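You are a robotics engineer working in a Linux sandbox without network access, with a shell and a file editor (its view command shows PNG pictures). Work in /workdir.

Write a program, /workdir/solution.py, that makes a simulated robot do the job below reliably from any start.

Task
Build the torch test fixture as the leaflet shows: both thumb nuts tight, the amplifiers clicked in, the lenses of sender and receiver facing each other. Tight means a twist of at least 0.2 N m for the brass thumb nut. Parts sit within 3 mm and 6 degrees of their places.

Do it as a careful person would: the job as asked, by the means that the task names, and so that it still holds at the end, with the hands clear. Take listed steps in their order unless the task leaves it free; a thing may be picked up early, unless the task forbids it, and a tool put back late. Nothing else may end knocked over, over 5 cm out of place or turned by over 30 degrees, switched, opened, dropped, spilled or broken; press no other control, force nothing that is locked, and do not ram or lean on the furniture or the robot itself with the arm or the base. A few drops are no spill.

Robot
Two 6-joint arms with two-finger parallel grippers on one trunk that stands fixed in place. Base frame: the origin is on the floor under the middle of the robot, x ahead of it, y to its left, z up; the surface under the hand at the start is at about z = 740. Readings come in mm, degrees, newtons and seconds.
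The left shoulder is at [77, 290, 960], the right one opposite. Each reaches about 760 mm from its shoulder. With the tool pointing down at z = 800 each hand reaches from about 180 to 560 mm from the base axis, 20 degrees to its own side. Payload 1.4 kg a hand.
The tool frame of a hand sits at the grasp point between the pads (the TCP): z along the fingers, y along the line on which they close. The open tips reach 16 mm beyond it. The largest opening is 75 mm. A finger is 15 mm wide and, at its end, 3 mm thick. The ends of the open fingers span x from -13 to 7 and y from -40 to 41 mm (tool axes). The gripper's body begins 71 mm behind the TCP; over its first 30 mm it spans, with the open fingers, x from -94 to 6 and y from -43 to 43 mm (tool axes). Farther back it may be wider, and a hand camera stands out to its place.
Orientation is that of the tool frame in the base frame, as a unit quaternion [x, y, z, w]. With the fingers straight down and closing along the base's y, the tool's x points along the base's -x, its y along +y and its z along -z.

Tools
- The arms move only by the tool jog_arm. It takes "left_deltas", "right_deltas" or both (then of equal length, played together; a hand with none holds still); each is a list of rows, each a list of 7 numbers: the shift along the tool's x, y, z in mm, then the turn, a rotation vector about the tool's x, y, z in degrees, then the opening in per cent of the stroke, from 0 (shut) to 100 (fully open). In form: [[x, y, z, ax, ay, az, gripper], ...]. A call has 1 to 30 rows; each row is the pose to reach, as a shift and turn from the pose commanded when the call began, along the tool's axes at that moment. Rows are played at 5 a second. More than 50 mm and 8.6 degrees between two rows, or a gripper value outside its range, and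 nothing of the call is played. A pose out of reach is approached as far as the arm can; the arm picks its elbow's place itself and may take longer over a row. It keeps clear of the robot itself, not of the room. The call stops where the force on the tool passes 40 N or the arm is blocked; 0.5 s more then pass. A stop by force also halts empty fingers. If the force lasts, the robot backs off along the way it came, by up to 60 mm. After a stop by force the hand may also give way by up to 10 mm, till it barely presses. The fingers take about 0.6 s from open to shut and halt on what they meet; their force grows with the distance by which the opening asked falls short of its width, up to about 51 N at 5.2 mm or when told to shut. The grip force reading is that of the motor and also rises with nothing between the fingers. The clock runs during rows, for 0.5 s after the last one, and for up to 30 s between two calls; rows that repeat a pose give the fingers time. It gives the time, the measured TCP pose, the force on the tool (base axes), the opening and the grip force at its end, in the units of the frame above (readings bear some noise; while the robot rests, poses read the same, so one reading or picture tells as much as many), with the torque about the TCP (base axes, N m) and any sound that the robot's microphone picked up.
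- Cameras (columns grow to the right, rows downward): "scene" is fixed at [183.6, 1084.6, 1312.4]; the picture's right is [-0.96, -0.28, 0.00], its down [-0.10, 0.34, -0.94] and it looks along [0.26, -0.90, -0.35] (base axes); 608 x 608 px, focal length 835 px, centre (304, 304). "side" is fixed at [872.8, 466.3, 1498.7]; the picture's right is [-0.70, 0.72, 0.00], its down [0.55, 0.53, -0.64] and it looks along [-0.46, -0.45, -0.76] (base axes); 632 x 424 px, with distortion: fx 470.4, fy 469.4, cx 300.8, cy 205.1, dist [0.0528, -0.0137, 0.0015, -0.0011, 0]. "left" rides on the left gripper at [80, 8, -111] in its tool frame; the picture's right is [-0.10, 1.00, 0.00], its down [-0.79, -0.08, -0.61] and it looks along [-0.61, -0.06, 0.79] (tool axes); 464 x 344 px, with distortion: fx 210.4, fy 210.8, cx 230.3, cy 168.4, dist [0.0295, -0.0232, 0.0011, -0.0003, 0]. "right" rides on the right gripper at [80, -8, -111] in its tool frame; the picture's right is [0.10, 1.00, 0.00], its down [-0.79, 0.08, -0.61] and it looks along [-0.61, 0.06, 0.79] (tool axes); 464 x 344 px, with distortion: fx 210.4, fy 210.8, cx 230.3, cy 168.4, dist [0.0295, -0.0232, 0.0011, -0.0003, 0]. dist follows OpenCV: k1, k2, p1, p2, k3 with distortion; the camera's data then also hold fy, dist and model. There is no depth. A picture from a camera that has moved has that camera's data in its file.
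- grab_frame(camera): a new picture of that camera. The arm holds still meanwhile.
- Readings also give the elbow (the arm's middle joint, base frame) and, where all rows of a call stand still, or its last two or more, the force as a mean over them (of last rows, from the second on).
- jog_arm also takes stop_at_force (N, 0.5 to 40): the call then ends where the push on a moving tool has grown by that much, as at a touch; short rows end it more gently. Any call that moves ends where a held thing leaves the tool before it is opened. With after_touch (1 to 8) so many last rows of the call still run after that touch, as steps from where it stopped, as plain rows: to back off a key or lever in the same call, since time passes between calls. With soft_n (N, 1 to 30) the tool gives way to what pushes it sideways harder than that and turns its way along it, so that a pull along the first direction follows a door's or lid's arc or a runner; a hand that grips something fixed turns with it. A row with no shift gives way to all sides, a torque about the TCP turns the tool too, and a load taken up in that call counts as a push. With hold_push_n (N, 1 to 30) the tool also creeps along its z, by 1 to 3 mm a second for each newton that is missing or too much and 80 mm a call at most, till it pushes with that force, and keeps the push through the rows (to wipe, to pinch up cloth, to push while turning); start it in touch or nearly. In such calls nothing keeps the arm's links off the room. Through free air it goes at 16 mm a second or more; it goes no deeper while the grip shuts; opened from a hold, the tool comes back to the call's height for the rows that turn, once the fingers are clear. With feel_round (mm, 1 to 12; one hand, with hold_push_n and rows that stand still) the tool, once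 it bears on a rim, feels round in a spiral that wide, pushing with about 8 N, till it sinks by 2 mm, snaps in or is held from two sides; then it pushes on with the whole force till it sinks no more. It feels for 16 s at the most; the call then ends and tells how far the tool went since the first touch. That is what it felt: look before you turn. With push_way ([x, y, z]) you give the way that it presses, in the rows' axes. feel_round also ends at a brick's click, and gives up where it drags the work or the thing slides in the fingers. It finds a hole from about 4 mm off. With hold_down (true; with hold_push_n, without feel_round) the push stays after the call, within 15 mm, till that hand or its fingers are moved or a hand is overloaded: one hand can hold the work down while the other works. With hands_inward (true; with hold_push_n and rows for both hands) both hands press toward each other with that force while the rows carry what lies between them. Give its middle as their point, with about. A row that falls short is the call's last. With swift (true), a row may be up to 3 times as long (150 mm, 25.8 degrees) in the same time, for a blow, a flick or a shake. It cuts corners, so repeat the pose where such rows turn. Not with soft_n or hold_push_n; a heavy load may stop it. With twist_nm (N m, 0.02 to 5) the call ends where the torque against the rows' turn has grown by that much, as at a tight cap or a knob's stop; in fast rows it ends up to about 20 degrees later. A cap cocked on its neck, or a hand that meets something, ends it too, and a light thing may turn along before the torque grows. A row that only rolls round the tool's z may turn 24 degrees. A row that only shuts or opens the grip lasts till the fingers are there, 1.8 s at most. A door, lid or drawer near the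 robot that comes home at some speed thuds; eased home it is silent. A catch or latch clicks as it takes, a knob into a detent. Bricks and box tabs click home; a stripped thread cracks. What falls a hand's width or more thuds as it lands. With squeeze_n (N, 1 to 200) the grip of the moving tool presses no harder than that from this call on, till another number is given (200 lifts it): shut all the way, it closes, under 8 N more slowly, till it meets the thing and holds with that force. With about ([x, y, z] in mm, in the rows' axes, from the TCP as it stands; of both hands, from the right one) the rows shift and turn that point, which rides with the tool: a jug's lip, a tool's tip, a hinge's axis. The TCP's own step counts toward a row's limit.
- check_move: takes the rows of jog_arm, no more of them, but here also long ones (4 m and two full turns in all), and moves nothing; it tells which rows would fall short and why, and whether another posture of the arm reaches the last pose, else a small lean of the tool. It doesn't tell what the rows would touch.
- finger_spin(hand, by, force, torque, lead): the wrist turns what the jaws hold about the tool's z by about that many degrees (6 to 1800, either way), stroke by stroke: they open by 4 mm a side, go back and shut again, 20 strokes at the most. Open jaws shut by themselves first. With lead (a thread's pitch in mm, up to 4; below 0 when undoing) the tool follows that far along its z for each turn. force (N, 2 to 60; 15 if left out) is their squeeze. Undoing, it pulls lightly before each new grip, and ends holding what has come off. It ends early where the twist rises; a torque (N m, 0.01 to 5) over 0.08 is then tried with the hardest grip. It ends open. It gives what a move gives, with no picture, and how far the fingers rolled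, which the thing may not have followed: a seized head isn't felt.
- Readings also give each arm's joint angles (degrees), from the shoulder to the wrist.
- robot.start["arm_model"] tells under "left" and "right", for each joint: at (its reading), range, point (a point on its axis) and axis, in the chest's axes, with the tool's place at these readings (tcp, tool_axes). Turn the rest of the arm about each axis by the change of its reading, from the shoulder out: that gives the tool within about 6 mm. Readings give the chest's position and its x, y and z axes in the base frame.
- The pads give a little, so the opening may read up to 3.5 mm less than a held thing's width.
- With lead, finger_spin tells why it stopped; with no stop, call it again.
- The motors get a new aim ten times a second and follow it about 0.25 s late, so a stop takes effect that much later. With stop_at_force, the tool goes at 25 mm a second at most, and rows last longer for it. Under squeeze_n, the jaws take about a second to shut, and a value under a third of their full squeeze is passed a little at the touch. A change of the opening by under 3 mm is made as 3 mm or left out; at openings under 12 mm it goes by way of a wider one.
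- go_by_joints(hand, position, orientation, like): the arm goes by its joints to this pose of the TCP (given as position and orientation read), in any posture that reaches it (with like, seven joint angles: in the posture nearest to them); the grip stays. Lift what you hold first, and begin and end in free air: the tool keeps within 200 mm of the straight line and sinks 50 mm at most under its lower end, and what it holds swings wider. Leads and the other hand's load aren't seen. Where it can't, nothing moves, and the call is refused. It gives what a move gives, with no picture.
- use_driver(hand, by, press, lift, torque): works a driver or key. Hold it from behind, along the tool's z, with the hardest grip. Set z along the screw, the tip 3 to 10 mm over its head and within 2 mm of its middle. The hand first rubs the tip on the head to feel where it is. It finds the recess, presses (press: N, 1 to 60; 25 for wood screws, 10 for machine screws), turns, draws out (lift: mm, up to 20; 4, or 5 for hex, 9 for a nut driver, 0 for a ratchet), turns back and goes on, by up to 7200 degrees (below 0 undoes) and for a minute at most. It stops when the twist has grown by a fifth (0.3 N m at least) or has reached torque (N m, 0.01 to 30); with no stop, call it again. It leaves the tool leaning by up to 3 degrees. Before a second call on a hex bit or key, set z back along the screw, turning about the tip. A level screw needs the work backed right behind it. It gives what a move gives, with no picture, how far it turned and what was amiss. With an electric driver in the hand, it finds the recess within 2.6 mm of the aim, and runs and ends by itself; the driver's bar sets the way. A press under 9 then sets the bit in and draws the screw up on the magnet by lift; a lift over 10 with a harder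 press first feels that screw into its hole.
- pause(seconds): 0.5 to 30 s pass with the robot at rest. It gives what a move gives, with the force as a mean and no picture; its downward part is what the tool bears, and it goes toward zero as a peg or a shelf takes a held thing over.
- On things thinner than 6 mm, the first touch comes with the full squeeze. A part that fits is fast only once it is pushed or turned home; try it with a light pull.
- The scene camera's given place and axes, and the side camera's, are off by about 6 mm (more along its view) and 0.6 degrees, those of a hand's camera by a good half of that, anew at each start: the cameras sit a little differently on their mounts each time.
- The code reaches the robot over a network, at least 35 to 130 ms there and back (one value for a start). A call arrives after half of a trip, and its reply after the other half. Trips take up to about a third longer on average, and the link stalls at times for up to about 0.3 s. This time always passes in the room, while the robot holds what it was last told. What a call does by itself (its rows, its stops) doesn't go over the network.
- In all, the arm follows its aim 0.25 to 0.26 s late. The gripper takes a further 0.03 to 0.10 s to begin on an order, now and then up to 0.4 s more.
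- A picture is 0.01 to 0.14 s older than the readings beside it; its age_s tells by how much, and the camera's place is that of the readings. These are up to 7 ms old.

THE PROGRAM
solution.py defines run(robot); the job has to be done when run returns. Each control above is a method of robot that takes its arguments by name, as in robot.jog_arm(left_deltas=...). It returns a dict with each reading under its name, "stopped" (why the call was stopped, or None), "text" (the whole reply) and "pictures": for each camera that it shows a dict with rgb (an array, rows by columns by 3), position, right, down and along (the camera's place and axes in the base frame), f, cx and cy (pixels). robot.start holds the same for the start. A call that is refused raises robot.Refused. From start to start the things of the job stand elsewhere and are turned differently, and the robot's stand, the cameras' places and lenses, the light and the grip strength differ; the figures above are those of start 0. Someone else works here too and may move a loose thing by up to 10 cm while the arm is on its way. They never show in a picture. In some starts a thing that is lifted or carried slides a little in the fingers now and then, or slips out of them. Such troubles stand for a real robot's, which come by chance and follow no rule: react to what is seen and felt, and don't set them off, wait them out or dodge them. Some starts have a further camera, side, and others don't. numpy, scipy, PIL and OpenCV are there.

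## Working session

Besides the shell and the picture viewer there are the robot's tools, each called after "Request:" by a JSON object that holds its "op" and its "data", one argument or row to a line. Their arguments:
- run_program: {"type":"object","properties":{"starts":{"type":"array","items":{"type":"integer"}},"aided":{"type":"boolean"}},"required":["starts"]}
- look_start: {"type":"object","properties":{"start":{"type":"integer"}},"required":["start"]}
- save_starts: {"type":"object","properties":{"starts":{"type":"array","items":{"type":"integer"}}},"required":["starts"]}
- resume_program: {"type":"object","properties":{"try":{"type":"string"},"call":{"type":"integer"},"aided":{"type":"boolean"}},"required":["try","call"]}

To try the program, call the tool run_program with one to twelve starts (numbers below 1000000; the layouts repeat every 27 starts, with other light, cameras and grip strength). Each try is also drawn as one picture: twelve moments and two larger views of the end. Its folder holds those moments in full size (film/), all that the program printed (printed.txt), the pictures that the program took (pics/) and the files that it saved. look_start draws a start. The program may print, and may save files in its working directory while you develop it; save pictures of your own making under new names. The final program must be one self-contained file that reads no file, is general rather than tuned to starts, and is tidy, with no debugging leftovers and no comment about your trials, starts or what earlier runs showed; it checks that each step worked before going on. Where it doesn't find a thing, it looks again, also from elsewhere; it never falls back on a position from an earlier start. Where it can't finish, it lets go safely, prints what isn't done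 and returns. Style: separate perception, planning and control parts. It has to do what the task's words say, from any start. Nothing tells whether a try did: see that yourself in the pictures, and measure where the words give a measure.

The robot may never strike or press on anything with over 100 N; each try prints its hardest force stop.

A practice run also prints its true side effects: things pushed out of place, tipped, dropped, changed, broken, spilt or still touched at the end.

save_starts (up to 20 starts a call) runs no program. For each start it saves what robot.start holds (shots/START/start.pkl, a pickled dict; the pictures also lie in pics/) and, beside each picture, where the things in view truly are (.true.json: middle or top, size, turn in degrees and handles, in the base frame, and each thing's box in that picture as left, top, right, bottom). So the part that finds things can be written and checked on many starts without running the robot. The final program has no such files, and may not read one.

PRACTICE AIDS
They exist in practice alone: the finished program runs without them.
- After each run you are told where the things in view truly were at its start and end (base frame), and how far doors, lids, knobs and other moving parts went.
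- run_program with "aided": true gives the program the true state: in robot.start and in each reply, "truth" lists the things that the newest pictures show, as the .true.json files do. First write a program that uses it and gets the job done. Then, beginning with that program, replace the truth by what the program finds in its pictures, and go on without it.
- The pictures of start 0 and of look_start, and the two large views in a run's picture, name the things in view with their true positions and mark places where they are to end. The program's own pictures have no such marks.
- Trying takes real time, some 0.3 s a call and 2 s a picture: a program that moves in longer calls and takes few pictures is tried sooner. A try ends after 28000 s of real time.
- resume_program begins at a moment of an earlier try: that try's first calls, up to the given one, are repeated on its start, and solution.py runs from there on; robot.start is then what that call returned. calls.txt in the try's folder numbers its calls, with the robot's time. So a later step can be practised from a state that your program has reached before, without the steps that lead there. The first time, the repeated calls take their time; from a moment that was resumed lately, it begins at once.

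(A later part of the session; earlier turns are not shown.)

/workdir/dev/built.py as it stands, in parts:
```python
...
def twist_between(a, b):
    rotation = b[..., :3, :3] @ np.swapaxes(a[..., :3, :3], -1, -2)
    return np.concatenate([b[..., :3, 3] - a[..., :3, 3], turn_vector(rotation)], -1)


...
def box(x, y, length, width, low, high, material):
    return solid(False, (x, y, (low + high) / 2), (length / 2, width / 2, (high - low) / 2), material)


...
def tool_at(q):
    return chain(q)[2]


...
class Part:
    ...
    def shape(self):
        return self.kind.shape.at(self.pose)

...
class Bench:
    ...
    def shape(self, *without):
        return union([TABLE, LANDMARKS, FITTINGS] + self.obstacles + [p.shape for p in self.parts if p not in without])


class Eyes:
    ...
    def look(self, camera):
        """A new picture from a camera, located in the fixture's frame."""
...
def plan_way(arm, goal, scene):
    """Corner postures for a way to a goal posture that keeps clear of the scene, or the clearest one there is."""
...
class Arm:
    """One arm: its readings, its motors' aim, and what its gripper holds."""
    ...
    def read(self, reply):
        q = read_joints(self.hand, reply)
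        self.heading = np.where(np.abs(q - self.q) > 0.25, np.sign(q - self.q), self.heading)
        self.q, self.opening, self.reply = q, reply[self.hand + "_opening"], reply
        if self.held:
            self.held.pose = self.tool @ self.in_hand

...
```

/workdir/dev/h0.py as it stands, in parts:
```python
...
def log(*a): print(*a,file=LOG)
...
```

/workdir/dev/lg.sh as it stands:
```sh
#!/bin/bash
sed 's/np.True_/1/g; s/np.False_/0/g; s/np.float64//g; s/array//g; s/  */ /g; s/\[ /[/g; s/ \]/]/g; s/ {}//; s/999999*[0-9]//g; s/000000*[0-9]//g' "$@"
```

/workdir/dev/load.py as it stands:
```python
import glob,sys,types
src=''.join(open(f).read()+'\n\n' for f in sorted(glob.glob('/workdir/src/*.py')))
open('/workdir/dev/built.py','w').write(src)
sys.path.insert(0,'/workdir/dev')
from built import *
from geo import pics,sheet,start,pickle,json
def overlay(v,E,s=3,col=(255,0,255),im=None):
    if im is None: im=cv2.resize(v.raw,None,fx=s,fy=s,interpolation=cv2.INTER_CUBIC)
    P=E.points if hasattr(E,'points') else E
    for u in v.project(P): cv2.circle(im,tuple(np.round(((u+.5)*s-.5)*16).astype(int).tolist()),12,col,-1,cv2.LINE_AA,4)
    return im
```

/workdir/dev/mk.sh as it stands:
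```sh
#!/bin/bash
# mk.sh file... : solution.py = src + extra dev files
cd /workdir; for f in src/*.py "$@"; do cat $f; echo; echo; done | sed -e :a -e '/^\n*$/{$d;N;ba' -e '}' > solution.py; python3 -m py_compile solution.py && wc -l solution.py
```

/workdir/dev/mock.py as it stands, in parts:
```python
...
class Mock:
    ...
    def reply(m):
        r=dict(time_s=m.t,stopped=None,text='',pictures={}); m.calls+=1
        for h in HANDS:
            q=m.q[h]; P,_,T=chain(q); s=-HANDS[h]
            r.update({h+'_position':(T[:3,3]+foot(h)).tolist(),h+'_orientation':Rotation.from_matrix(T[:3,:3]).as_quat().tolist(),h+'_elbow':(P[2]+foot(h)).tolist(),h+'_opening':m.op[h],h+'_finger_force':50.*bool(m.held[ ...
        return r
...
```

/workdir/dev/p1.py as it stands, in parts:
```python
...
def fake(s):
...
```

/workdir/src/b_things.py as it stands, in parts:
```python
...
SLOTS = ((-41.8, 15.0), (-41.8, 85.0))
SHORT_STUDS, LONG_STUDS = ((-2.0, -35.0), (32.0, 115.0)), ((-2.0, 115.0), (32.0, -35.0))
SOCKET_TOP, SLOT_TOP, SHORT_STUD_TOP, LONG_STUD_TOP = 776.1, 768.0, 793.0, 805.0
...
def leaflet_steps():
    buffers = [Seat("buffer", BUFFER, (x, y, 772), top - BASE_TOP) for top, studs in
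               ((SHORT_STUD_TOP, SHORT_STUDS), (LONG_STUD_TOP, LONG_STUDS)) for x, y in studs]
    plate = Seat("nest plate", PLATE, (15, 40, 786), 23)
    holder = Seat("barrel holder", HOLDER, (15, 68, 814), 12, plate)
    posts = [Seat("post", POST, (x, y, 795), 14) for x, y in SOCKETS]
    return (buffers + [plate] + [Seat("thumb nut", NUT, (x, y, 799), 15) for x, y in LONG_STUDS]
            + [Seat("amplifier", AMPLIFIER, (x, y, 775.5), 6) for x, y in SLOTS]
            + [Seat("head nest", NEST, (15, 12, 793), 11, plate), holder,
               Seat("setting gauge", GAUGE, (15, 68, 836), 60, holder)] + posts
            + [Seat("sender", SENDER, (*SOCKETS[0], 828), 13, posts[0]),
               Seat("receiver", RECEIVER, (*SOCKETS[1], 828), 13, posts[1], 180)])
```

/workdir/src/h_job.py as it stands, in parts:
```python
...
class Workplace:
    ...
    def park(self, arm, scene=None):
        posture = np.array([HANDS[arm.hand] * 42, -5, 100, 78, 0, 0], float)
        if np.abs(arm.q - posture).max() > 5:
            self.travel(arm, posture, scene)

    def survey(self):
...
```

View /workdir/v/0.png

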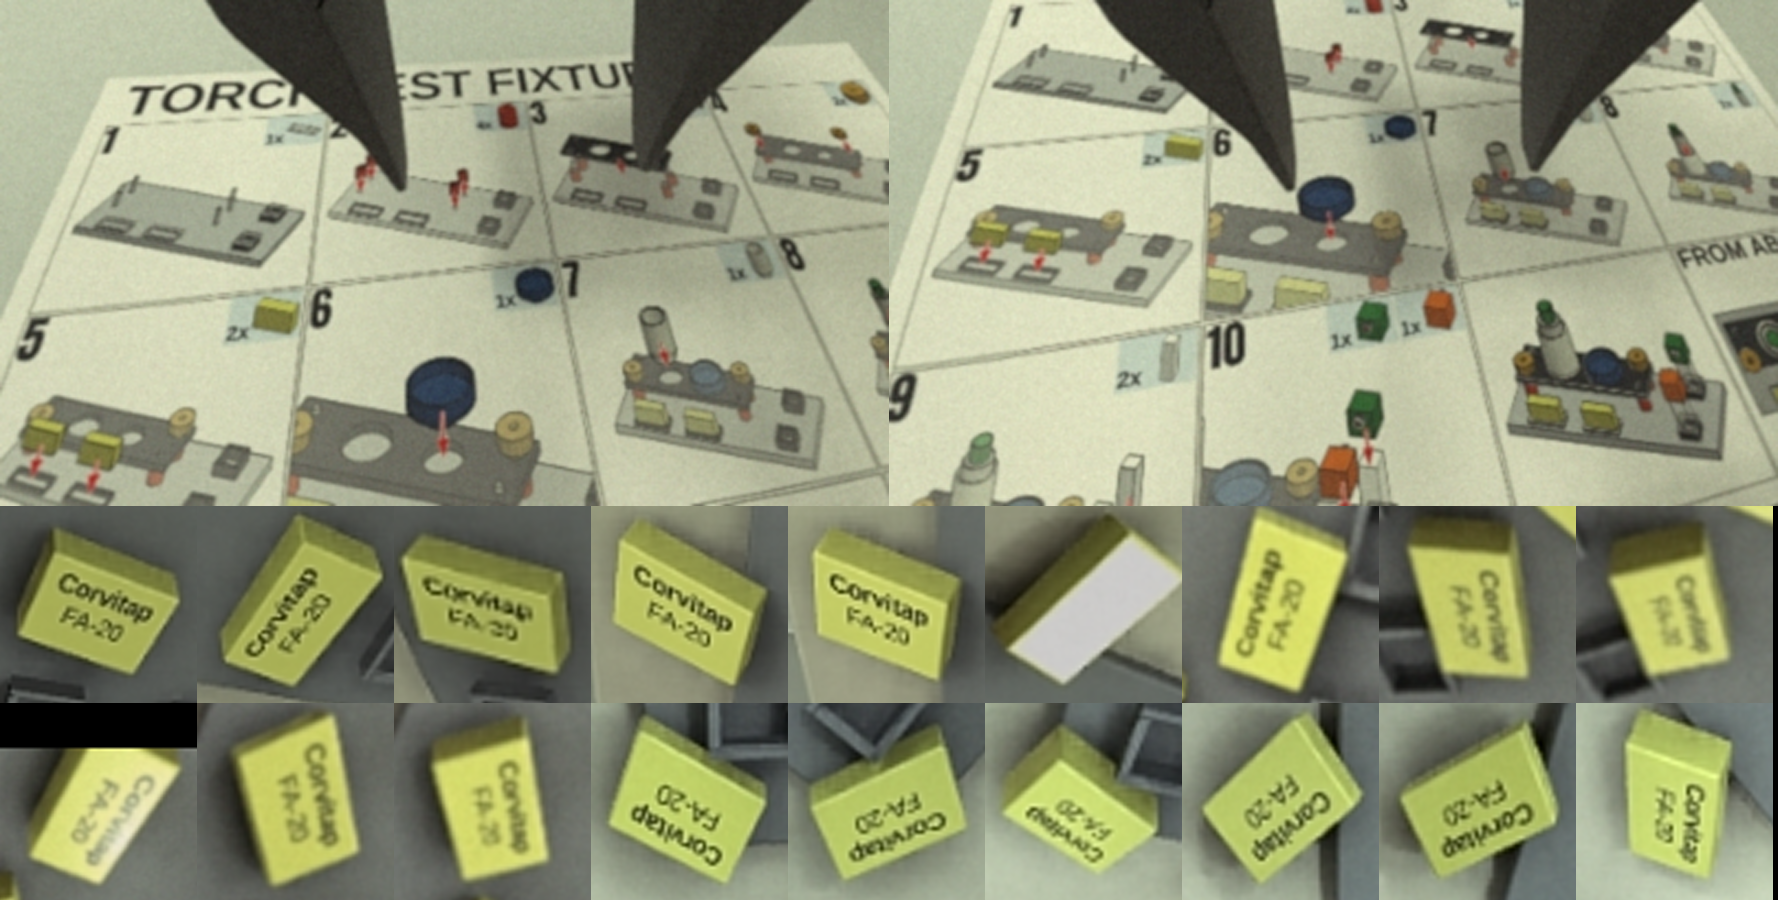

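```bash
cd /workdir && for r in 016_start11 016_start3; do grep "snap" runs/$r/log.txt | grep -o "{'name': 'fibre amplifier'[^}]*}" | sort | uniq; tail -3 runs/$r/log.txt | grep -o "{'name': 'fibre amplifier'[^}]*}" | sort | uniq; echo; done; tail -30 runs/016_start11/printed.txt | cut -c1-200; ls runs/016_start11/film
```

```text
{'name': 'fibre amplifier', 'centre': [417.0, 76.0, 776.0], 'size': [40.0, 14.0, 27.0], 'yaw': 89.0, 'tilt': 2, 'foot_top_z': [762.0, 789.0]}
{'name': 'fibre amplifier', 'centre': [524.0, -218.0, 755.0], 'size': [40.0, 14.0, 27.0], 'yaw': 62.0, 'tilt': 90, 'foot_top_z': [748.0, 762.0]}
{'name': 'fibre amplifier', 'centre': [434.0, 74.0, 773.0], 'size': [40.0, 14.0, 27.0], 'yaw': 88.0, 'tilt': 109, 'foot_top_z': [762.0, 784.0]}
{'name': 'fibre amplifier', 'centre': [524.0, -218.0, 755.0], 'size': [40.0, 14.0, 27.0], 'yaw': 62.0, 'tilt': 90, 'foot_top_z': [748.0, 762.0]}


00_0s.png
01_281s.png
02_646s.png
03_1070s.png
04_1229s.png
05_1405s.png
06_1527s.png
07_1613s.png
08_1715s.png
09_1898s.png
10_1992s.png
11_2080s.png
```

```bash
cd /workdir && dev/lg.sh runs/016_start3/log.txt | sed "s/{'[a-z ]*': .*//" | cut -c1-170 | grep -v "^ stroke" | tail -42; tail -8 runs/016_start3/calls.txt; dev/lg.sh runs/016_start11/log.txt | sed "s/{'truth.*//" | grep -A12 "nut at" | cut -c1-220 | head -16
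```

```text
 lower [3.21 -0.46 -24.57] left -1.57 
 lower [4.46 -0.65 -24.63] left -1.63 
 released [1.35 0.15 -0.82 -0.01 0.74 -0.07] 0.75 truth (([15., 41., 786.]), -90.0, 0)
== done nest plate t 407.9
plan brass thumb nut [-106. 138. 757.] 1.82 left 1 tilt 9.5
 hover fit [0.53 0.02 0.07 -0.01 -0.02 0.] 0.6 True
 at grasp [-0.08 0.2 0.58 0.42 -0.05 0.18]
 closed 24.1 26 57.2 [0.17 0.27 0.01 0.06 -0.04 0.02]
 in hand [0.81 -0.18 -0.47 0.03 -2.4 -0.] 0.65 True sd [1.33 1.1 1.63]
 place tilt 7.803966651266434
 in hand [-0.47 0.04 0.45 -0.03 2.02 0.01] 0.77 True sd [0.74 0.64 1.]
 try 0 pred [-2.19 1.33] down [-2.48 1.85 -0.17] worked [-4.19 2.82 -1.96] rot [-0.76 -1.58 -0.45] 
 lower [-4.41 1.75 -1.85] left 13.15 
 nut at [-7.34 2.45 10.66] 0.01 (([33., 205., 761.]), 12.0, 90)
 range 195 tilt 9.5
 nut at [0.01 -0.01 0.21] 0.0 (([33., 205., 761.]), 12.0, 90)
 range 195 tilt 9.5
 nut at [0. -0.02 0.27] 0.0 (([33., 205., 761.]), 12.0, 90)
 range 195 tilt 9.5
 nut at [0. -0.01 0.1] 0.0 (([33., 205., 761.]), 12.0, 90)
 range 195 tilt 9.5
 nut at [0.01 -0.01 0.2] 0.0 (([33., 205., 761.]), 12.0, 90)
 range 195 tilt 9.5
== done thumb nut t 1068.5
plan brass thumb nut [-8. 282. 757.] 2.46 left 1 tilt 30.
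 hover fit [0.36 0.4 0.06 -0.03 -0.03 -0.] 0.67 True
 at grasp [0.09 0.31 -0.46 -0.29 0.05 -0.19]
 closed 24.3 26 57.3 [0.02 0.1 0.07 0.06 -0.01 0.03]
 in hand [0.5 -0.07 -0.3 -0.06 -1.34 0.03] 0.65 True sd [1.85 0.67 1.1]
 place tilt 28.62709807171089
STOPPED stopped in row 9 (left hand): the force on the tool passed its limit at 63 N (the readings are from after the stop); the commanded pose is now the measured one
^^^^
 File "solution.py", line 1467, in run1
 log('STOPPED',e); arm=[a for a in W.arms if a.aim is None][0]; arm.aim=arm.q.copy(); arm.set_grip(70); arm.held=None; lift(arm,40); break
 ~~~~~~~~~~~~^^^^
 File "solution.py", line 1246, in set_grip
 self.play([self.q, self.q], opening, **options)
 ~~~~~~~~~^^^^^^^^^^^^^^^^^^^^^^^^^^^^^^^^^^^^^^
 File "solution.py", line 1209, in play
 raise Stopped(reply["stopped"])
<run_path>.Stopped: stopped in row 1 (left hand): the force on the tool passed its limit at 55 N (the readings are from after the stop); the commanded pose is now the mea

410 1074.7 s grab_frame
411 1076.7 s jog_arm
412 1077.8 s jog_arm
413 1079.6 s jog_arm
414 1079.8 s grab_frame
415 1086.1 s jog_arm
416 1088.7 s jog_arm
417 1089.6 s jog_arm
 nut at [1.39 0.31 6.48] 0.59 (([-1., 115., 805.]), 166.0, 0)
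 range 195 tilt 0.0
 stroke 0 e0 [1. -0.02 2.32] turned [0.53 -0.17 160.12] e1 [-2.49 -1.13 2.96 -0.32 -0.25 5.32] op 25.1 mom [-0.15, -0.13, 0.1] (([-1., 115., 804.]), -33.0, 0) 
 stroke 1 e0 [-0.87 0.48 3.68] turned [0.63 -0.31 158.86] e1 [-2.58 -1.15 3.67 -0.41 -0.34 5.07] op 24.8 mom [-0.18, -0.08, 0.1] (([-1., 115., 804.]), 128.0, 0) 
 stroke 2 e0 [-0.32 0. 4.63] turned [0.98 -0.49 158.66] e1 [-2.54 -0.84 4.75 -0.52 -0.48 5.05] op 25.3 mom [-0.21, -0.06, 0.11] (([-1., 115., 803.]), -73.0, 0) 
 stroke 3 e0 [-0.68 -0.36 3.72] turned [0.79 -0.55 158.68] e1 [-2.2 -0.33 3.84 -0.37 -0.4 5.2] op 25.3 mom [-0.18, -0.12, 0.11] (([-1., 115., 803.]), 86.0, 0) 
 stroke 4 e0 [0.08 0.29 4.54] turned [0.67 -0.49 158.38] e1 [-2.38 -0.93 4.6 -0.4 -0.33 5.28] op 24.8 mom [-0.21, -0.06, 0.1] (([-1., 115., 802.]), -112.0, 0) 
 stroke 5 e0 [-1.07 0.29 3.69] turned [0.7 -0.38 158.79] e1 [-2.35 -1.06 3.88 -0.38 -0.27 5.] op 25.1 mom [-0.24, -0.18, 0.13] (([-1., 115., 802.]), 46.0, 0) 
 nut at [1.21 0.56 3.62] 0.53 (([-1., 115., 802.]), 47.0, 0)
 range 195 tilt 0.0
 stroke 6 e0 [0.79 -0.09 3.26] turned [0.36 -0.18 159.94] e1 [-2.15 -0.52 3.9 -0.28 -0.36 5.01] op 25.1 mom [-0.21, -0.08, 0.1] (([-1., 115., 801.]), -152.0, 0) 
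 stroke 7 e0 [-1.7 0.28 3.49] turned [0.74 -0.51 158.53] e1 [-2.03 -0.26 3.9 -0.15 -0.29 5.36] op 24.8 mom [-0.24, 0.0, 0.13] (([-1., 115., 800.]), 9.0, 0) 
 stroke 8 e0 [-1.17 -0.3 3.76] turned [0.91 -0.44 158.6] e1 [-2.02 -0.41 4.21 -0.21 -0.49 5.27] op 25.1 mom [-0.17, -0.11, 0.12] (([-1., 115., 800.]), 166.0, 0) 
 stroke 9 e0 [0.78 0.15 4.72] turned [0.58 -0.63 158.37] e1 [-2.26 -0.85 5.04 -0.44 -0.32 5.31] op 25.3 mom [-0.16, -0.04, 0.1] (([-1., 115., 799.]), -34.0, 0) 
 stroke 10 e0 [-0.2 0.02 4.62] turned [1.06 -0.22 159.3] e1 [-1.57 0.36 5. -0.21 -0.69 4.49] op 25.3 mom [-0.08, -0.02, 0.27] (([-1., 115., 799.]), 144.0, 0) 
 stroke 11 e0 [-1.85 -0.43 4.06] turned [0.81 -0.5 159.58] e1 [-1.06 0.6 4.84 -0.12 -0.43 4.57] op 25.3 mom [-0.07, -0.01, 0.27] (([-1., 115., 799.]), 143.0, 0) 
```

```bash
cd /workdir && export OMP_NUM_THREADS=1 && python3 - <<'E'
import re
p='src/b_things.py'; s=open(p).read()
s=s.replace("((-2.0, -35.0), (32.0, 115.0)), ((-2.0, 115.0), (32.0, -35.0))","((-1.0, -35.0), (33.0, 115.0)), ((-1.0, 115.0), (33.0, -35.0))")
s=s.replace("(15, 40, 786)","(16, 40, 786)").replace("(15, 68, 814)","(16, 68, 814)").replace("(15, 12, 793)","(16, 12, 792.5)").replace("(15, 68, 836)","(16, 68, 836)")
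open(p,'w').write(s)
p='src/h_job.py'; s=open(p).read()
s=s.replace("HANDS[arm.hand] * 42, -5, 100, 78, 0, 0","HANDS[arm.hand] * 72, -12, 100, 78, 0, 0")
open(p,'w').write(s)
E
cat > dev/e7.py <<'E'
def dump(V,name,**extra):
    L=[dict(png=cv2.imencode('.png',v.raw)[1],free=cv2.imencode('.png',v.free)[1],**{k:getattr(v,k) for k in('focal','middle','lens','pose','given','doubt','camera','located','balance','height','width')}) for v in V]
    pickle.dump(dict(views=L,**extra),open(name,'wb'))
def run(robot):
    W=Workplace(robot); g=Arm.glide
    def glide(s,c,*a,**k):
        q0=s.q.copy(); g(s,c,*a,**k); log('glide',s.hand,c[-1]-q0,'err',s.q-c[-1],twist_between(tool_at(c[-1]),tool_at(s.q))[:3],s.reply['time_s'])
    Arm.glide=glide
    V=W.survey(); unknown=W.bench.shape()+box(0,0,700,1100,740,845,"room")+box(270,0,300,600,740,1000,"room")
    W.park(W.arms[1],unknown); V+=[W.eyes.look(c) for c in W.eyes.fixed]; log([(v.camera,v.located) for v in V]); log(W.arms[1].reply['text'])
    dump(V,'survey.pkl',fixture=W.fixture,stands=[a.calibration.stand for a in W.arms],cal=[(a.calibration.values,a.calibration.camera_in_tool,a.calibration.first_mount,a.calibration.first_stand) for a in W.arms])
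E
dev/mk.sh dev/h0.py dev/e7.py && python3 dev/mock.py 5 && tail -4 /tmp/mock/log.txt
```

```text
1375 solution.py
mock time 73 calls 34 wall 11
glide right [  6.84 -45.21  63.62 -21.96  -0.47  -8.09] err [ 0.04 -0.29  0.4  -0.42 -0.01 -0.15] [-0.37 -0.09 -0.33] 68.99999999999999
glide right [-118.61  -12.74  -28.22   33.61  -30.54  -78.38] err [-0.31 -0.03 -0.07  0.26 -0.24 -0.62] [-1.22  0.6   0.38] 73.39999999999999
[('left', np.True_), ('left', np.True_), ('left', np.True_), ('left', np.True_), ('left', np.True_), ('left', np.True_), ('right', np.True_), ('right', np.True_), ('right', np.True_), ('right', np.True_), ('right', np.True_), ('right', np.True_), ('side', np.True_), ('scene', np.True_)]
```

Request:
{"op": "run_program", "data": {
  "starts": [27,29,31,32,35,36,37,40,41,42]
}}

```text
start 27: the program ran to its end; ended at 79 s after 35 calls; force stops 0; side effects: none; picture: runs/017_start27/film.png
truly, at the start (base frame, mm): buffer middle [475.0, -172.0, 758.0], turned -26.0 degrees; buffer middle [463.0, -105.0, 758.0], turned 111.0 degrees; buffer middle [583.0, 230.0, 758.0], turned -21.0 degrees; buffer middle [405.0, 197.0, 758.0], turned -108.0 degrees; nest plate middle [410.0, -40.0, 764.0], turned -90.0 degrees; barrel holder middle [599.0, 159.0, 784.0], turned -32.0 degrees; head nest middle [410.0, 103.0, 762.0], turned -90.0 degrees; setting gauge middle [542.0, -214.0, 794.0], turned -109.0 degrees; acrylic post middle [415.0, -225.0, 781.0], turned -173.0 degrees; beam sender middle [662.0, -249.0, 752.0], turned 175.0 degrees; acrylic post middle [457.0, -377.0, 749.0], turned 99.0 degrees; beam receiver middle [622.0, -357.0, 753.0], turned 152.0 degrees; brass thumb nut middle [337.0, 176.0, 753.0], turned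 -92.0 degrees; brass thumb nut middle [500.0, 160.0, 757.0], turned 118.0 degrees; fibre amplifier middle [414.0, -338.0, 753.0], turned 130.0 degrees; fibre amplifier middle [372.0, -345.0, 752.0], turned -71.0 degrees
truly, at the end (base frame, mm): buffer middle [475.0, -172.0, 758.0], turned -26.0 degrees; buffer middle [463.0, -105.0, 758.0], turned 111.0 degrees; buffer middle [583.0, 230.0, 758.0], turned -21.0 degrees; buffer middle [405.0, 197.0, 758.0], turned -108.0 degrees; nest plate middle [410.0, -40.0, 764.0], turned -90.0 degrees; barrel holder middle [599.0, 159.0, 784.0], turned -32.0 degrees; head nest middle [410.0, 103.0, 762.0], turned -90.0 degrees; setting gauge middle [542.0, -214.0, 794.0], turned -109.0 degrees; acrylic post middle [415.0, -225.0, 781.0], turned -173.0 degrees; beam sender middle [662.0, -249.0, 752.0], turned 175.0 degrees; acrylic post middle [457.0, -377.0, 749.0], turned 99.0 degrees; beam receiver middle [622.0, -357.0, 753.0], turned 152.0 degrees; brass thumb nut middle [337.0, 176.0, 753.0], turned -92.0 degrees; brass thumb nut middle [500.0, 160.0, 757.0], turned 118.0 degrees; fibre amplifier middle [414.0, -338.0, 753.0], turned 130.0 degrees; fibre amplifier middle [372.0, -345.0, 752.0], turned -71.0 degrees

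start 29: the program ran to its end; ended at 80 s after 37 calls; force stops 0; side effects: none; picture: runs/017_start29/film.png
truly, at the start (base frame, mm): buffer middle [245.0, 6.0, 750.0], turned -133.0 degrees; buffer middle [371.0, -120.0, 758.0], turned 108.0 degrees; buffer middle [252.0, -79.0, 750.0], turned -70.0 degrees; buffer middle [448.0, 93.0, 758.0], turned -89.0 degrees; nest plate middle [310.0, -90.0, 764.0], turned -90.0 degrees; barrel holder middle [618.0, 167.0, 761.0], turned -90.0 degrees; head nest middle [354.0, 50.0, 762.0], turned -93.0 degrees; setting gauge middle [338.0, -282.0, 794.0], turned 2.0 degrees; acrylic post middle [376.0, -184.0, 781.0], turned 91.0 degrees; beam sender middle [418.0, -277.0, 761.0], turned 96.0 degrees; acrylic post middle [289.0, -319.0, 781.0], turned -111.0 degrees; beam receiver middle [435.0, -393.0, 758.0], turned 13.0 degrees; brass thumb nut middle [561.0, -135.0, 753.0], turned 83.0 degrees; brass thumb nut middle [400.0, 210.0, 753.0], turned 11.0 degrees; fibre amplifier middle [558.0, -264.0, 751.0], turned -76.0 degrees; fibre amplifier middle [247.0, -276.0, 751.0], turned 98.0 degrees
truly, at the end (base frame, mm): buffer middle [245.0, 6.0, 750.0], turned -133.0 degrees; buffer middle [371.0, -120.0, 758.0], turned 108.0 degrees; buffer middle [252.0, -79.0, 750.0], turned -70.0 degrees; buffer middle [448.0, 93.0, 758.0], turned -89.0 degrees; nest plate middle [310.0, -90.0, 764.0], turned -90.0 degrees; barrel holder middle [618.0, 167.0, 761.0], turned -90.0 degrees; head nest middle [354.0, 50.0, 762.0], turned -93.0 degrees; setting gauge middle [338.0, -282.0, 794.0], turned 2.0 degrees; acrylic post middle [376.0, -184.0, 781.0], turned 91.0 degrees; beam sender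 middle [418.0, -277.0, 761.0], turned 96.0 degrees; acrylic post middle [289.0, -319.0, 781.0], turned -111.0 degrees; beam receiver middle [435.0, -393.0, 758.0], turned 13.0 degrees; brass thumb nut middle [561.0, -135.0, 753.0], turned 83.0 degrees; brass thumb nut middle [400.0, 210.0, 753.0], turned 11.0 degrees; fibre amplifier middle [558.0, -264.0, 751.0], turned -76.0 degrees; fibre amplifier middle [247.0, -276.0, 751.0], turned 98.0 degrees

start 31: the program crashed; ended at 11 s after 3 calls; force stops 0; side effects: none; picture: runs/017_start31/film.png
truly, at the start (base frame, mm): buffer middle [241.0, 82.0, 747.0], turned 86.0 degrees; buffer middle [365.0, 360.0, 758.0], turned -117.0 degrees; buffer middle [562.0, 298.0, 747.0], turned 92.0 degrees; buffer middle [519.0, 422.0, 747.0], turned -18.0 degrees; nest plate middle [310.0, 110.0, 764.0], turned -90.0 degrees; barrel holder middle [458.0, 399.0, 784.0], turned 114.0 degrees; head nest middle [346.0, 260.0, 762.0], turned -76.0 degrees; setting gauge middle [304.0, -171.0, 794.0], turned -77.0 degrees; acrylic post middle [389.0, -161.0, 781.0], turned 11.0 degrees; beam sender middle [451.0, -155.0, 761.0], turned -85.0 degrees; acrylic post middle [289.0, -102.0, 781.0], turned 161.0 degrees; beam receiver middle [559.0, -114.0, 753.0], turned 140.0 degrees; brass thumb nut middle [554.0, 181.0, 749.0], turned -164.0 degrees; brass thumb nut middle [304.0, 327.0, 757.0], turned 122.0 degrees; fibre amplifier middle [247.0, -45.0, 752.0], turned 132.0 degrees; fibre amplifier middle [374.0, 58.0, 755.0], turned 110.0 degrees
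truly, at the end (base frame, mm): buffer middle [241.0, 82.0, 747.0], turned 86.0 degrees; buffer middle [365.0, 360.0, 758.0], turned -117.0 degrees; buffer middle [562.0, 298.0, 747.0], turned 92.0 degrees; buffer middle [519.0, 422.0, 747.0], turned -18.0 degrees; nest plate middle [310.0, 110.0, 764.0], turned -90.0 degrees; barrel holder middle [458.0, 399.0, 784.0], turned 114.0 degrees; head nest middle [346.0, 260.0, 762.0], turned -76.0 degrees; setting gauge middle [304.0, -171.0, 794.0], turned -77.0 degrees; acrylic post middle [389.0, -161.0, 781.0], turned 11.0 degrees; beam sender middle [451.0, -155.0, 761.0], turned -85.0 degrees; acrylic post middle [289.0, -102.0, 781.0], turned 161.0 degrees; beam receiver middle [559.0, -114.0, 753.0], turned 140.0 degrees; brass thumb nut middle [554.0, 181.0, 749.0], turned -164.0 degrees; brass thumb nut middle [304.0, 327.0, 757.0], turned 122.0 degrees; fibre amplifier middle [247.0, -45.0, 752.0], turned 132.0 degrees; fibre amplifier middle [374.0, 58.0, 755.0], turned 110.0 degrees
Traceback (most recent call last):
  File "solution.py", line 1373, in run
    V=W.survey(); unknown=W.bench.shape()+box(0,0,700,1100,740,845,"room")+box(270,0,300,600,740,1000,"room")
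  File "solution.py", line 1305, in survey
    self.park(self.other(arm), unknown)
    ~~~~~~~~~^^^^^^^^^^^^^^^^^^^^^^^^^^
  File "solution.py", line 1299, in park
    self.travel(arm, posture, scene)
    ~~~~~~~~~~~^^^^^^^^^^^^^^^^^^^^^
  File "solution.py", line 1294, in travel
    arm.glide(plan_way(arm, posture, self.bench.shape(arm.held) if scene is None else scene))
    ~~~~~~~~~^^^^^^^^^^^^^^^^^^^^^^^^^^^^^^^^^^^^^^^^^^^^^^^^^^^^^^^^^^^^^^^^^^^^^^^^^^^^^^^^
  File "solution.py", line 1371, in glide
    q0=s.q.copy(); g(s,c,*a,**k); log('glide',s.hand,c[-1]-q0,'err',s.q-c[-1],twist_between(tool_at(c[-1]),tool_at(s.q))[:3],s.reply['time_s'])
                   ~^^^^^^^^^^^^
  File "solution.py", line 1222, in glide
    self.play(np.r_[aims, aims[-1:], way[-1:]], grip)
    ~~~~~~~~~^^^^^^^^^^^^^^^^^^^^^^^^^^^^^^^^^^^^^^^^
  File "solution.py", line 1209, in play
    raise Stopped(reply["stopped"])
<run_path>.Stopped: stopped in row 19 (right hand): the arm was blocked; the commanded pose is now the measured one

start 32: the program ran to its end; ended at 76 s after 35 calls; force stops 0; side effects: none; picture: runs/017_start32/film.png
truly, at the start (base frame, mm): buffer middle [313.0, 143.0, 758.0], turned -109.0 degrees; buffer middle [214.0, 239.0, 758.0], turned -99.0 degrees; buffer middle [348.0, 222.0, 758.0], turned -124.0 degrees; buffer middle [310.0, 183.0, 758.0], turned -102.0 degrees; nest plate middle [260.0, 10.0, 764.0], turned -90.0 degrees; barrel holder middle [412.0, 246.0, 784.0], turned -69.0 degrees; head nest middle [224.0, 155.0, 762.0], turned 146.0 degrees; setting gauge middle [227.0, -240.0, 794.0], turned -35.0 degrees; acrylic post middle [485.0, -185.0, 781.0], turned 57.0 degrees; beam sender middle [219.0, -119.0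, 761.0], turned 110.0 degrees; acrylic post middle [374.0, -189.0, 781.0], turned 66.0 degrees; beam receiver middle [395.0, -274.0, 761.0], turned -10.0 degrees; brass thumb nut middle [499.0, -18.0, 750.0], turned -7.0 degrees; brass thumb nut middle [532.0, 288.0, 749.0], turned -134.0 degrees; fibre amplifier middle [319.0, -115.0, 755.0], turned 124.0 degrees; fibre amplifier middle [322.0, 41.0, 755.0], turned -88.0 degrees
truly, at the end (base frame, mm): buffer middle [313.0, 143.0, 758.0], turned -109.0 degrees; buffer middle [214.0, 239.0, 758.0], turned -99.0 degrees; buffer middle [348.0, 222.0, 758.0], turned -124.0 degrees; buffer middle [310.0, 183.0, 758.0], turned -102.0 degrees; nest plate middle [260.0, 10.0, 764.0], turned -90.0 degrees; barrel holder middle [412.0, 246.0, 784.0], turned -69.0 degrees; head nest middle [224.0, 155.0, 762.0], turned 146.0 degrees; setting gauge middle [227.0, -240.0, 794.0], turned -35.0 degrees; acrylic post middle [485.0, -185.0, 781.0], turned 57.0 degrees; beam sender middle [219.0, -119.0, 761.0], turned 110.0 degrees; acrylic post middle [374.0, -189.0, 781.0], turned 66.0 degrees; beam receiver middle [395.0, -274.0, 761.0], turned -10.0 degrees; brass thumb nut middle [499.0, -18.0, 750.0], turned -7.0 degrees; brass thumb nut middle [532.0, 288.0, 749.0], turned -134.0 degrees; fibre amplifier middle [319.0, -115.0, 755.0], turned 124.0 degrees; fibre amplifier middle [322.0, 41.0, 755.0], turned -88.0 degrees

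start 35: the program ran to its end; ended at 76 s after 35 calls; force stops 0; side effects: none; picture: runs/017_start35/film.png
truly, at the start (base frame, mm): buffer middle [422.0, 92.0, 758.0], turned 81.0 degrees; buffer middle [502.0, 223.0, 758.0], turned 85.0 degrees; buffer middle [503.0, 310.0, 750.0], turned -15.0 degrees; buffer middle [424.0, 261.0, 758.0], turned -177.0 degrees; nest plate middle [360.0, 10.0, 764.0], turned -90.0 degrees; barrel holder middle [577.0, 277.0, 784.0], turned -44.0 degrees; head nest middle [360.0, 153.0, 762.0], turned -90.0 degrees; setting gauge middle [654.0, -361.0, 757.0], turned -94.0 degrees; acrylic post middle [640.0, -76.0, 749.0], turned 96.0 degrees; beam sender middle [348.0, -305.0, 752.0], turned 102.0 degrees; acrylic post middle [357.0, -168.0, 781.0], turned 40.0 degrees; beam receiver middle [481.0, -191.0, 761.0], turned -151.0 degrees; brass thumb nut middle [424.0, 46.0, 757.0], turned -147.0 degrees; brass thumb nut middle [392.0, 221.0, 757.0], turned 126.0 degrees; fibre amplifier middle [420.0, -279.0, 755.0], turned 166.0 degrees; fibre amplifier middle [298.0, 150.0, 752.0], turned -68.0 degrees
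truly, at the end (base frame, mm): buffer middle [422.0, 92.0, 758.0], turned 81.0 degrees; buffer middle [502.0, 223.0, 758.0], turned 85.0 degrees; buffer middle [503.0, 310.0, 750.0], turned -15.0 degrees; buffer middle [424.0, 261.0, 758.0], turned -177.0 degrees; nest plate middle [360.0, 10.0, 764.0], turned -90.0 degrees; barrel holder middle [577.0, 277.0, 784.0], turned -44.0 degrees; head nest middle [360.0, 153.0, 762.0], turned -90.0 degrees; setting gauge middle [654.0, -361.0, 757.0], turned -94.0 degrees; acrylic post middle [640.0, -76.0, 749.0], turned 96.0 degrees; beam sender middle [348.0, -305.0, 752.0], turned 102.0 degrees; acrylic post middle [357.0, -168.0, 781.0], turned 40.0 degrees; beam receiver middle [481.0, -191.0, 761.0], turned -151.0 degrees; brass thumb nut middle [424.0, 46.0, 757.0], turned -147.0 degrees; brass thumb nut middle [392.0, 221.0, 757.0], turned 126.0 degrees; fibre amplifier middle [420.0, -279.0, 755.0], turned 166.0 degrees; fibre amplifier middle [298.0, 150.0, 752.0], turned -68.0 degrees

start 36: the program ran to its end; ended at 71 s after 34 calls; force stops 0; side effects: none; picture: runs/017_start36/film.png
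truly, at the start (base frame, mm): buffer middle [294.0, 244.0, 747.0], turned 91.0 degrees; buffer middle [299.0, 327.0, 750.0], turned 20.0 degrees; buffer middle [428.0, 41.0, 758.0], turned 109.0 degrees; buffer middle [578.0, 251.0, 758.0], turned 142.0 degrees; nest plate middle [360.0, 60.0, 764.0], turned -90.0 degrees; barrel holder middle [522.0, 335.0, 784.0], turned -72.0 degrees; head nest middle [521.0, 251.0, 762.0], turned -69.0 degrees; setting gauge middle [426.0, -199.0, 794.0], turned 50.0 degrees; acrylic post middle [411.0, -8.0, 781.0], turned 179.0 degrees; beam sender middle [371.0, -113.0, 761.0], turned -46.0 degrees; acrylic post middle [532.0, -103.0, 781.0], turned -1.0 degrees; beam receiver middle [613.0, -117.0, 753.0], turned -166.0 degrees; brass thumb nut middle [394.0, 221.0, 757.0], turned -25.0 degrees; brass thumb nut middle [627.0, 114.0, 749.0], turned 106.0 degrees; fibre amplifier middle [295.0, 128.0, 751.0], turned 79.0 degrees; fibre amplifier middle [294.0, 33.0, 751.0], turned -75.0 degrees
truly, at the end (base frame, mm): buffer middle [294.0, 244.0, 747.0], turned 91.0 degrees; buffer middle [299.0, 327.0, 750.0], turned 20.0 degrees; buffer middle [428.0, 41.0, 758.0], turned 109.0 degrees; buffer middle [578.0, 251.0, 758.0], turned 142.0 degrees; nest plate middle [360.0, 60.0, 764.0], turned -90.0 degrees; barrel holder middle [522.0, 335.0, 784.0], turned -72.0 degrees; head nest middle [521.0, 251.0, 762.0], turned -69.0 degrees; setting gauge middle [426.0, -199.0, 794.0], turned 50.0 degrees; acrylic post middle [411.0, -8.0, 781.0], turned 179.0 degrees; beam sender middle [371.0, -113.0, 761.0], turned -46.0 degrees; acrylic post middle [532.0, -103.0, 781.0], turned -1.0 degrees; beam receiver middle [613.0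, -117.0, 753.0], turned -166.0 degrees; brass thumb nut middle [394.0, 221.0, 757.0], turned -25.0 degrees; brass thumb nut middle [627.0, 114.0, 749.0], turned 106.0 degrees; fibre amplifier middle [295.0, 128.0, 751.0], turned 79.0 degrees; fibre amplifier middle [294.0, 33.0, 751.0], turned -75.0 degrees

start 37: the program ran to its end; ended at 80 s after 35 calls; force stops 0; side effects: none; picture: runs/017_start37/film.png
truly, at the start (base frame, mm): buffer middle [499.0, 245.0, 758.0], turned -125.0 degrees; buffer middle [342.0, 80.0, 747.0], turned -99.0 degrees; buffer middle [610.0, 128.0, 758.0], turned 11.0 degrees; buffer middle [390.0, 176.0, 758.0], turned 57.0 degrees; nest plate middle [410.0, -40.0, 764.0], turned -90.0 degrees; barrel holder middle [443.0, 234.0, 784.0], turned -115.0 degrees; head nest middle [431.0, 111.0, 762.0], turned 154.0 degrees; setting gauge middle [547.0, -325.0, 794.0], turned -10.0 degrees; acrylic post middle [428.0, -317.0, 781.0], turned 81.0 degrees; beam sender middle [568.0, -217.0, 761.0], turned 17.0 degrees; acrylic post middle [365.0, -283.0, 781.0], turned 117.0 degrees; beam receiver middle [384.0, -234.0, 761.0], turned -167.0 degrees; brass thumb nut middle [653.0, 246.0, 749.0], turned 111.0 degrees; brass thumb nut middle [552.0, 130.0, 757.0], turned 53.0 degrees; fibre amplifier middle [375.0, -343.0, 752.0], turned -144.0 degrees; fibre amplifier middle [464.0, -222.0, 755.0], turned 65.0 degrees
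truly, at the end (base frame, mm): buffer middle [499.0, 245.0, 758.0], turned -125.0 degrees; buffer middle [342.0, 80.0, 747.0], turned -99.0 degrees; buffer middle [610.0, 128.0, 758.0], turned 11.0 degrees; buffer middle [390.0, 176.0, 758.0], turned 57.0 degrees; nest plate middle [410.0, -40.0, 764.0], turned -90.0 degrees; barrel holder middle [443.0, 234.0, 784.0], turned -115.0 degrees; head nest middle [431.0, 111.0, 762.0], turned 154.0 degrees; setting gauge middle [547.0, -325.0, 794.0], turned -10.0 degrees; acrylic post middle [428.0, -317.0, 781.0], turned 81.0 degrees; beam sender middle [568.0, -217.0, 761.0], turned 17.0 degrees; acrylic post middle [365.0, -283.0, 781.0], turned 117.0 degrees; beam receiver middle [384.0, -234.0, 761.0], turned -167.0 degrees; brass thumb nut middle [653.0, 246.0, 749.0], turned 111.0 degrees; brass thumb nut middle [552.0, 130.0, 757.0], turned 53.0 degrees; fibre amplifier middle [375.0, -343.0, 752.0], turned -144.0 degrees; fibre amplifier middle [464.0, -222.0, 755.0], turned 65.0 degrees

start 40: the program ran to its end; ended at 70 s after 33 calls; force stops 0; side effects: none; picture: runs/017_start40/film.png
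truly, at the start (base frame, mm): buffer middle [426.0, 261.0, 750.0], turned 93.0 degrees; buffer middle [648.0, 47.0, 750.0], turned 152.0 degrees; buffer middle [440.0, 143.0, 758.0], turned -130.0 degrees; buffer middle [392.0, 262.0, 747.0], turned -5.0 degrees; nest plate middle [410.0, -40.0, 764.0], turned -90.0 degrees; barrel holder middle [639.0, 240.0, 784.0], turned 31.0 degrees; head nest middle [402.0, 90.0, 762.0], turned 100.0 degrees; setting gauge middle [405.0, -243.0, 794.0], turned -169.0 degrees; acrylic post middle [612.0, -368.0, 749.0], turned 88.0 degrees; beam sender middle [590.0, -208.0, 761.0], turned -89.0 degrees; acrylic post middle [463.0, -208.0, 781.0], turned -44.0 degrees; beam receiver middle [369.0, -170.0, 761.0], turned 35.0 degrees; brass thumb nut middle [476.0, 223.0, 757.0], turned 18.0 degrees; brass thumb nut middle [470.0, 34.0, 757.0], turned -114.0 degrees; fibre amplifier middle [453.0, -327.0, 755.0], turned 38.0 degrees; fibre amplifier middle [344.0, -273.0, 752.0], turned -45.0 degrees
truly, at the end (base frame, mm): buffer middle [426.0, 261.0, 750.0], turned 93.0 degrees; buffer middle [648.0, 47.0, 750.0], turned 152.0 degrees; buffer middle [440.0, 143.0, 758.0], turned -130.0 degrees; buffer middle [392.0, 262.0, 747.0], turned -5.0 degrees; nest plate middle [410.0, -40.0, 764.0], turned -90.0 degrees; barrel holder middle [639.0, 240.0, 784.0], turned 31.0 degrees; head nest middle [402.0, 90.0, 762.0], turned 100.0 degrees; setting gauge middle [405.0, -243.0, 794.0], turned -169.0 degrees; acrylic post middle [612.0, -368.0, 749.0], turned 88.0 degrees; beam sender middle [590.0, -208.0, 761.0], turned -89.0 degrees; acrylic post middle [463.0, -208.0, 781.0], turned -44.0 degrees; beam receiver middle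 [369.0, -170.0, 761.0], turned 35.0 degrees; brass thumb nut middle [476.0, 223.0, 757.0], turned 18.0 degrees; brass thumb nut middle [470.0, 34.0, 757.0], turned -114.0 degrees; fibre amplifier middle [453.0, -327.0, 755.0], turned 38.0 degrees; fibre amplifier middle [344.0, -273.0, 752.0], turned -45.0 degrees

start 41: the program crashed; ended at 10 s after 3 calls; force stops 0; side effects: none; picture: runs/017_start41/film.png
truly, at the start (base frame, mm): buffer middle [302.0, 270.0, 750.0], turned 5.0 degrees; buffer middle [394.0, 373.0, 758.0], turned -67.0 degrees; buffer middle [374.0, 243.0, 758.0], turned -141.0 degrees; buffer middle [430.0, 291.0, 758.0], turned 96.0 degrees; nest plate middle [360.0, 110.0, 764.0], turned -90.0 degrees; barrel holder middle [656.0, 327.0, 761.0], turned -84.0 degrees; head nest middle [522.0, 330.0, 762.0], turned -53.0 degrees; setting gauge middle [376.0, -152.0, 794.0], turned 77.0 degrees; acrylic post middle [400.0, -222.0, 749.0], turned 64.0 degrees; beam sender middle [419.0, 19.0, 761.0], turned 167.0 degrees; acrylic post middle [517.0, -113.0, 781.0], turned -118.0 degrees; beam receiver middle [294.0, 101.0, 757.0], turned -137.0 degrees; brass thumb nut middle [453.0, 345.0, 757.0], turned 56.0 degrees; brass thumb nut middle [296.0, 360.0, 749.0], turned -19.0 degrees; fibre amplifier middle [444.0, -68.0, 755.0], turned -38.0 degrees; fibre amplifier middle [322.0, -35.0, 755.0], turned 78.0 degrees
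truly, at the end (base frame, mm): buffer middle [302.0, 270.0, 750.0], turned 5.0 degrees; buffer middle [394.0, 373.0, 758.0], turned -67.0 degrees; buffer middle [374.0, 243.0, 758.0], turned -141.0 degrees; buffer middle [430.0, 291.0, 758.0], turned 96.0 degrees; nest plate middle [360.0, 110.0, 764.0], turned -90.0 degrees; barrel holder middle [656.0, 327.0, 761.0], turned -84.0 degrees; head nest middle [522.0, 330.0, 762.0], turned -53.0 degrees; setting gauge middle [376.0, -152.0, 794.0], turned 77.0 degrees; acrylic post middle [400.0, -222.0, 749.0], turned 64.0 degrees; beam sender middle [419.0, 19.0, 761.0], turned 167.0 degrees; acrylic post middle [517.0, -113.0, 781.0], turned -118.0 degrees; beam receiver middle [294.0, 101.0, 757.0], turned -137.0 degrees; brass thumb nut middle [453.0, 345.0, 757.0], turned 56.0 degrees; brass thumb nut middle [296.0, 360.0, 749.0], turned -19.0 degrees; fibre amplifier middle [444.0, -68.0, 755.0], turned -38.0 degrees; fibre amplifier middle [322.0, -35.0, 755.0], turned 78.0 degrees
Traceback (most recent call last):
  File "solution.py", line 1373, in run
    V=W.survey(); unknown=W.bench.shape()+box(0,0,700,1100,740,845,"room")+box(270,0,300,600,740,1000,"room")
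  File "solution.py", line 1305, in survey
    self.park(self.other(arm), unknown)
    ~~~~~~~~~^^^^^^^^^^^^^^^^^^^^^^^^^^
  File "solution.py", line 1299, in park
    self.travel(arm, posture, scene)
    ~~~~~~~~~~~^^^^^^^^^^^^^^^^^^^^^
  File "solution.py", line 1294, in travel
    arm.glide(plan_way(arm, posture, self.bench.shape(arm.held) if scene is None else scene))
    ~~~~~~~~~^^^^^^^^^^^^^^^^^^^^^^^^^^^^^^^^^^^^^^^^^^^^^^^^^^^^^^^^^^^^^^^^^^^^^^^^^^^^^^^^
  File "solution.py", line 1371, in glide
    q0=s.q.copy(); g(s,c,*a,**k); log('glide',s.hand,c[-1]-q0,'err',s.q-c[-1],twist_between(tool_at(c[-1]),tool_at(s.q))[:3],s.reply['time_s'])
                   ~^^^^^^^^^^^^
  File "solution.py", line 1222, in glide
    self.play(np.r_[aims, aims[-1:], way[-1:]], grip)
    ~~~~~~~~~^^^^^^^^^^^^^^^^^^^^^^^^^^^^^^^^^^^^^^^^
  File "solution.py", line 1209, in play
    raise Stopped(reply["stopped"])
<run_path>.Stopped: stopped in row 21 (right hand): the arm was blocked; the commanded pose is now the measured one

start 42: the program ran to its end; ended at 79 s after 35 calls; force stops 0; side effects: none; picture: runs/017_start42/film.png
truly, at the start (base frame, mm): buffer middle [406.0, 278.0, 758.0], turned -87.0 degrees; buffer middle [550.0, 231.0, 758.0], turned -173.0 degrees; buffer middle [419.0, 181.0, 758.0], turned -18.0 degrees; buffer middle [299.0, 171.0, 750.0], turned -37.0 degrees; nest plate middle [360.0, 10.0, 764.0], turned -90.0 degrees; barrel holder middle [663.0, 223.0, 761.0], turned 95.0 degrees; head nest middle [365.0, 198.0, 762.0], turned 83.0 degrees; setting gauge middle [376.0, -348.0, 756.0], turned 3.0 degrees; acrylic post middle [422.0, -181.0, 781.0], turned 173.0 degrees; beam sender middle [516.0, -300.0, 752.0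], turned -102.0 degrees; acrylic post middle [296.0, -227.0, 773.0], turned -33.0 degrees; beam receiver middle [449.0, -254.0, 761.0], turned 127.0 degrees; brass thumb nut middle [487.0, 224.0, 757.0], turned -25.0 degrees; brass thumb nut middle [448.0, 273.0, 757.0], turned 141.0 degrees; fibre amplifier middle [336.0, -198.0, 755.0], turned -76.0 degrees; fibre amplifier middle [387.0, -103.0, 755.0], turned -163.0 degrees
truly, at the end (base frame, mm): buffer middle [406.0, 278.0, 758.0], turned -87.0 degrees; buffer middle [550.0, 231.0, 758.0], turned -173.0 degrees; buffer middle [419.0, 181.0, 758.0], turned -18.0 degrees; buffer middle [299.0, 171.0, 750.0], turned -37.0 degrees; nest plate middle [360.0, 10.0, 764.0], turned -90.0 degrees; barrel holder middle [663.0, 223.0, 761.0], turned 95.0 degrees; head nest middle [365.0, 198.0, 762.0], turned 83.0 degrees; setting gauge middle [376.0, -348.0, 756.0], turned 3.0 degrees; acrylic post middle [422.0, -181.0, 781.0], turned 173.0 degrees; beam sender middle [516.0, -300.0, 752.0], turned -102.0 degrees; acrylic post middle [296.0, -227.0, 773.0], turned -33.0 degrees; beam receiver middle [449.0, -254.0, 761.0], turned 127.0 degrees; brass thumb nut middle [487.0, 224.0, 757.0], turned -25.0 degrees; brass thumb nut middle [448.0, 273.0, 757.0], turned 141.0 degrees; fibre amplifier middle [336.0, -198.0, 755.0], turned -76.0 degrees; fibre amplifier middle [387.0, -103.0, 755.0], turned -163.0 degrees
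```

```bash
cd /workdir && export OMP_NUM_THREADS=1; ls runs/017_start31/film | tail -2; cat runs/017_start31/calls.txt; dev/lg.sh runs/017_start27/log.txt | cut -c1-170 | head -20; cd dev; python3 - <<'E'
from p1 import *
a=[cv2.imread(sorted(glob.glob(f'/workdir/runs/017_start{s}/film/*'))[-1]) for s in (31,41)]; cv2.imwrite('/workdir/v/0.png',cv2.resize(np.hstack(a),None,fx=.7,fy=.7))
for s in (4,14,0):
    arms,B,F=fake(s); B.parts=[]; B.obstacles=B.obstacles[:1]; arm=arms[1]
    unknown=B.shape()+box(0,0,700,1100,740,845,"room")+box(270,0,300,600,740,1000,"room")
    print(s,arm.q,plan_way(arm,np.array([-72,-12,100,78,0,0.]),unknown))
E
```

```text
10_11s.png
11_11s.png
1 0.1 s grab_frame
2 6.2 s go_by_joints
3 10.5 s jog_arm
glide right [-33.19 -17.77 -2.39 5.71 -0.39 37.9] err [0.18 0.01 0.21 0.28 -0.1 1.09] [1.17 2.31 -1.06] 10.0
glide left [11.35 33.54 -34.28 -18.22 -4.86 27.77] err [0.1 -0.03 0.9 -0.75 -0.08 0.92] [0.26 1.97 -3.74] 13.7
glide left [10.84 -32.94 54.32 -20.73 29.89 68.86] err [-0.32 0.13 0.56 -1.4 0.63 0.52] [0.69 -4.36 -1.93] 18.8
glide left [26.86 6.2 -10.08 22.49 5.06 38.28] err [0.2 0.18 0.51 -1.12 -0.15 0.54] [1.99 1.91 -3.23] 22.2
glide left [-4.71 31.18 -52.46 10.19 -2.01 -24.14] err [-0.15 0.01 1.69 -1.81 -0.19 -0.87] [-0.21 -1.02 -7.62] 25.9
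glide left [-29.73 7.6 -14.73 -6.96 -44.6 -98.18] err [-0.16 -0.08 1.39 -1.23 -0.69 -0.63] [0.27 -0.13 -5.17] 31.2
glide left [8.2 -22.27 33.63 16.43 27.27 137.88] err [-0.14 0.41 0.6 -0.54 0.25 0.61] [-1.3 -1.63 -5.71] 39.4
glide left [93.91 -52.51 29.48 6.99 -9.73 -108.07] err [-0.14 -0.03 -0.3 0.54 -0.15 -0.9] [0.33 -1.61 1.31] 48.7
glide right [91.32 63.97 -50.2 -8.98 -17.97 -64.83] err [0.59 0.19 -0.32 -0.39 -0.33 -0.56] [0.76 6.53 0.1] 56.4
glide right [3.31 -40.45 63.67 -34.1 17.52 64.25] err [-0.31 0.24 0.4 -1.42 0.6 0.97] [4.23 -1.33 -2.27] 60.3
glide right [-31.81 5.67 -8.6 15.86 -19.12 -67.05] err [-0.05 0.23 0.43 0.67 -0.91 -1.55] [-4.19 2.63 -3.12] 63.5
glide right [5.95 37.99 -61.99 17.28 4.59 20.16] err [-0.13 0.74 -0.51 0.89 0.41 0.79] [-3.3 -1.86 -4.41] 66.2
glide right [30.66 -1.34 -3.07 -1.27 38.87 98.47] err [0.05 -0.37 0.89 -0.99 0.76 1.15] [2.29 -0.25 0.03] 70.8
glide right [-3.33 -30.35 57.74 -18.26 3.36 17.45] err [-0.04 -0.46 1.27 -1.03 0.26 0.88] [-1.18 -1.43 -2.24] 73.7
glide right [-96.38 -36.08 0.08 31.47 -27.94 -71.22] err [-0.01 -0.19 0.28 0.9 -0.49 -1.09] [-1.03 4.91 -0.79] 78.6
[('left', 1), ('left', 1), ('left', 1), ('left', 1), ('left', 1), ('left', 1), ('right', 1), ('right', 1), ('right', 1), ('right', 1), ('right', 1), ('right', 1), ('side'
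time_s: 78.6
left_position: [129.2, 511.2, 1044.5]
left_orientation: [-0.587, 0.801, 0.07, 0.097]
left_contact_force: [0.3, -1.6, -0.2]
4 [45.2 18.6 86.1 75.1 -0.6 44.4] [[ 45.2  18.6  86.1  75.1  -0.6  44.4]
 [-72.  -12.  100.   78.   -0.   -0. ]
 [-72.  -12.  100.   78.    0.    0. ]]
14 [-12.4   7.7 100.9  72.8   0.6 -11.6] [[-12.4   7.7 100.9  72.8   0.6 -11.6]
 [-72.  -12.  100.   78.   -0.   -0. ]
 [-72.  -12.  100.   78.    0.    0. ]]
0 [11.8 19.6 84.7 75.5 -0.6 11.2] [[ 11.8  19.6  84.7  75.5  -0.6  11.2]
 [-72.  -12.  100.   78.   -0.   -0. ]
 [-72.  -12.  100.   78.    0.    0. ]]
```

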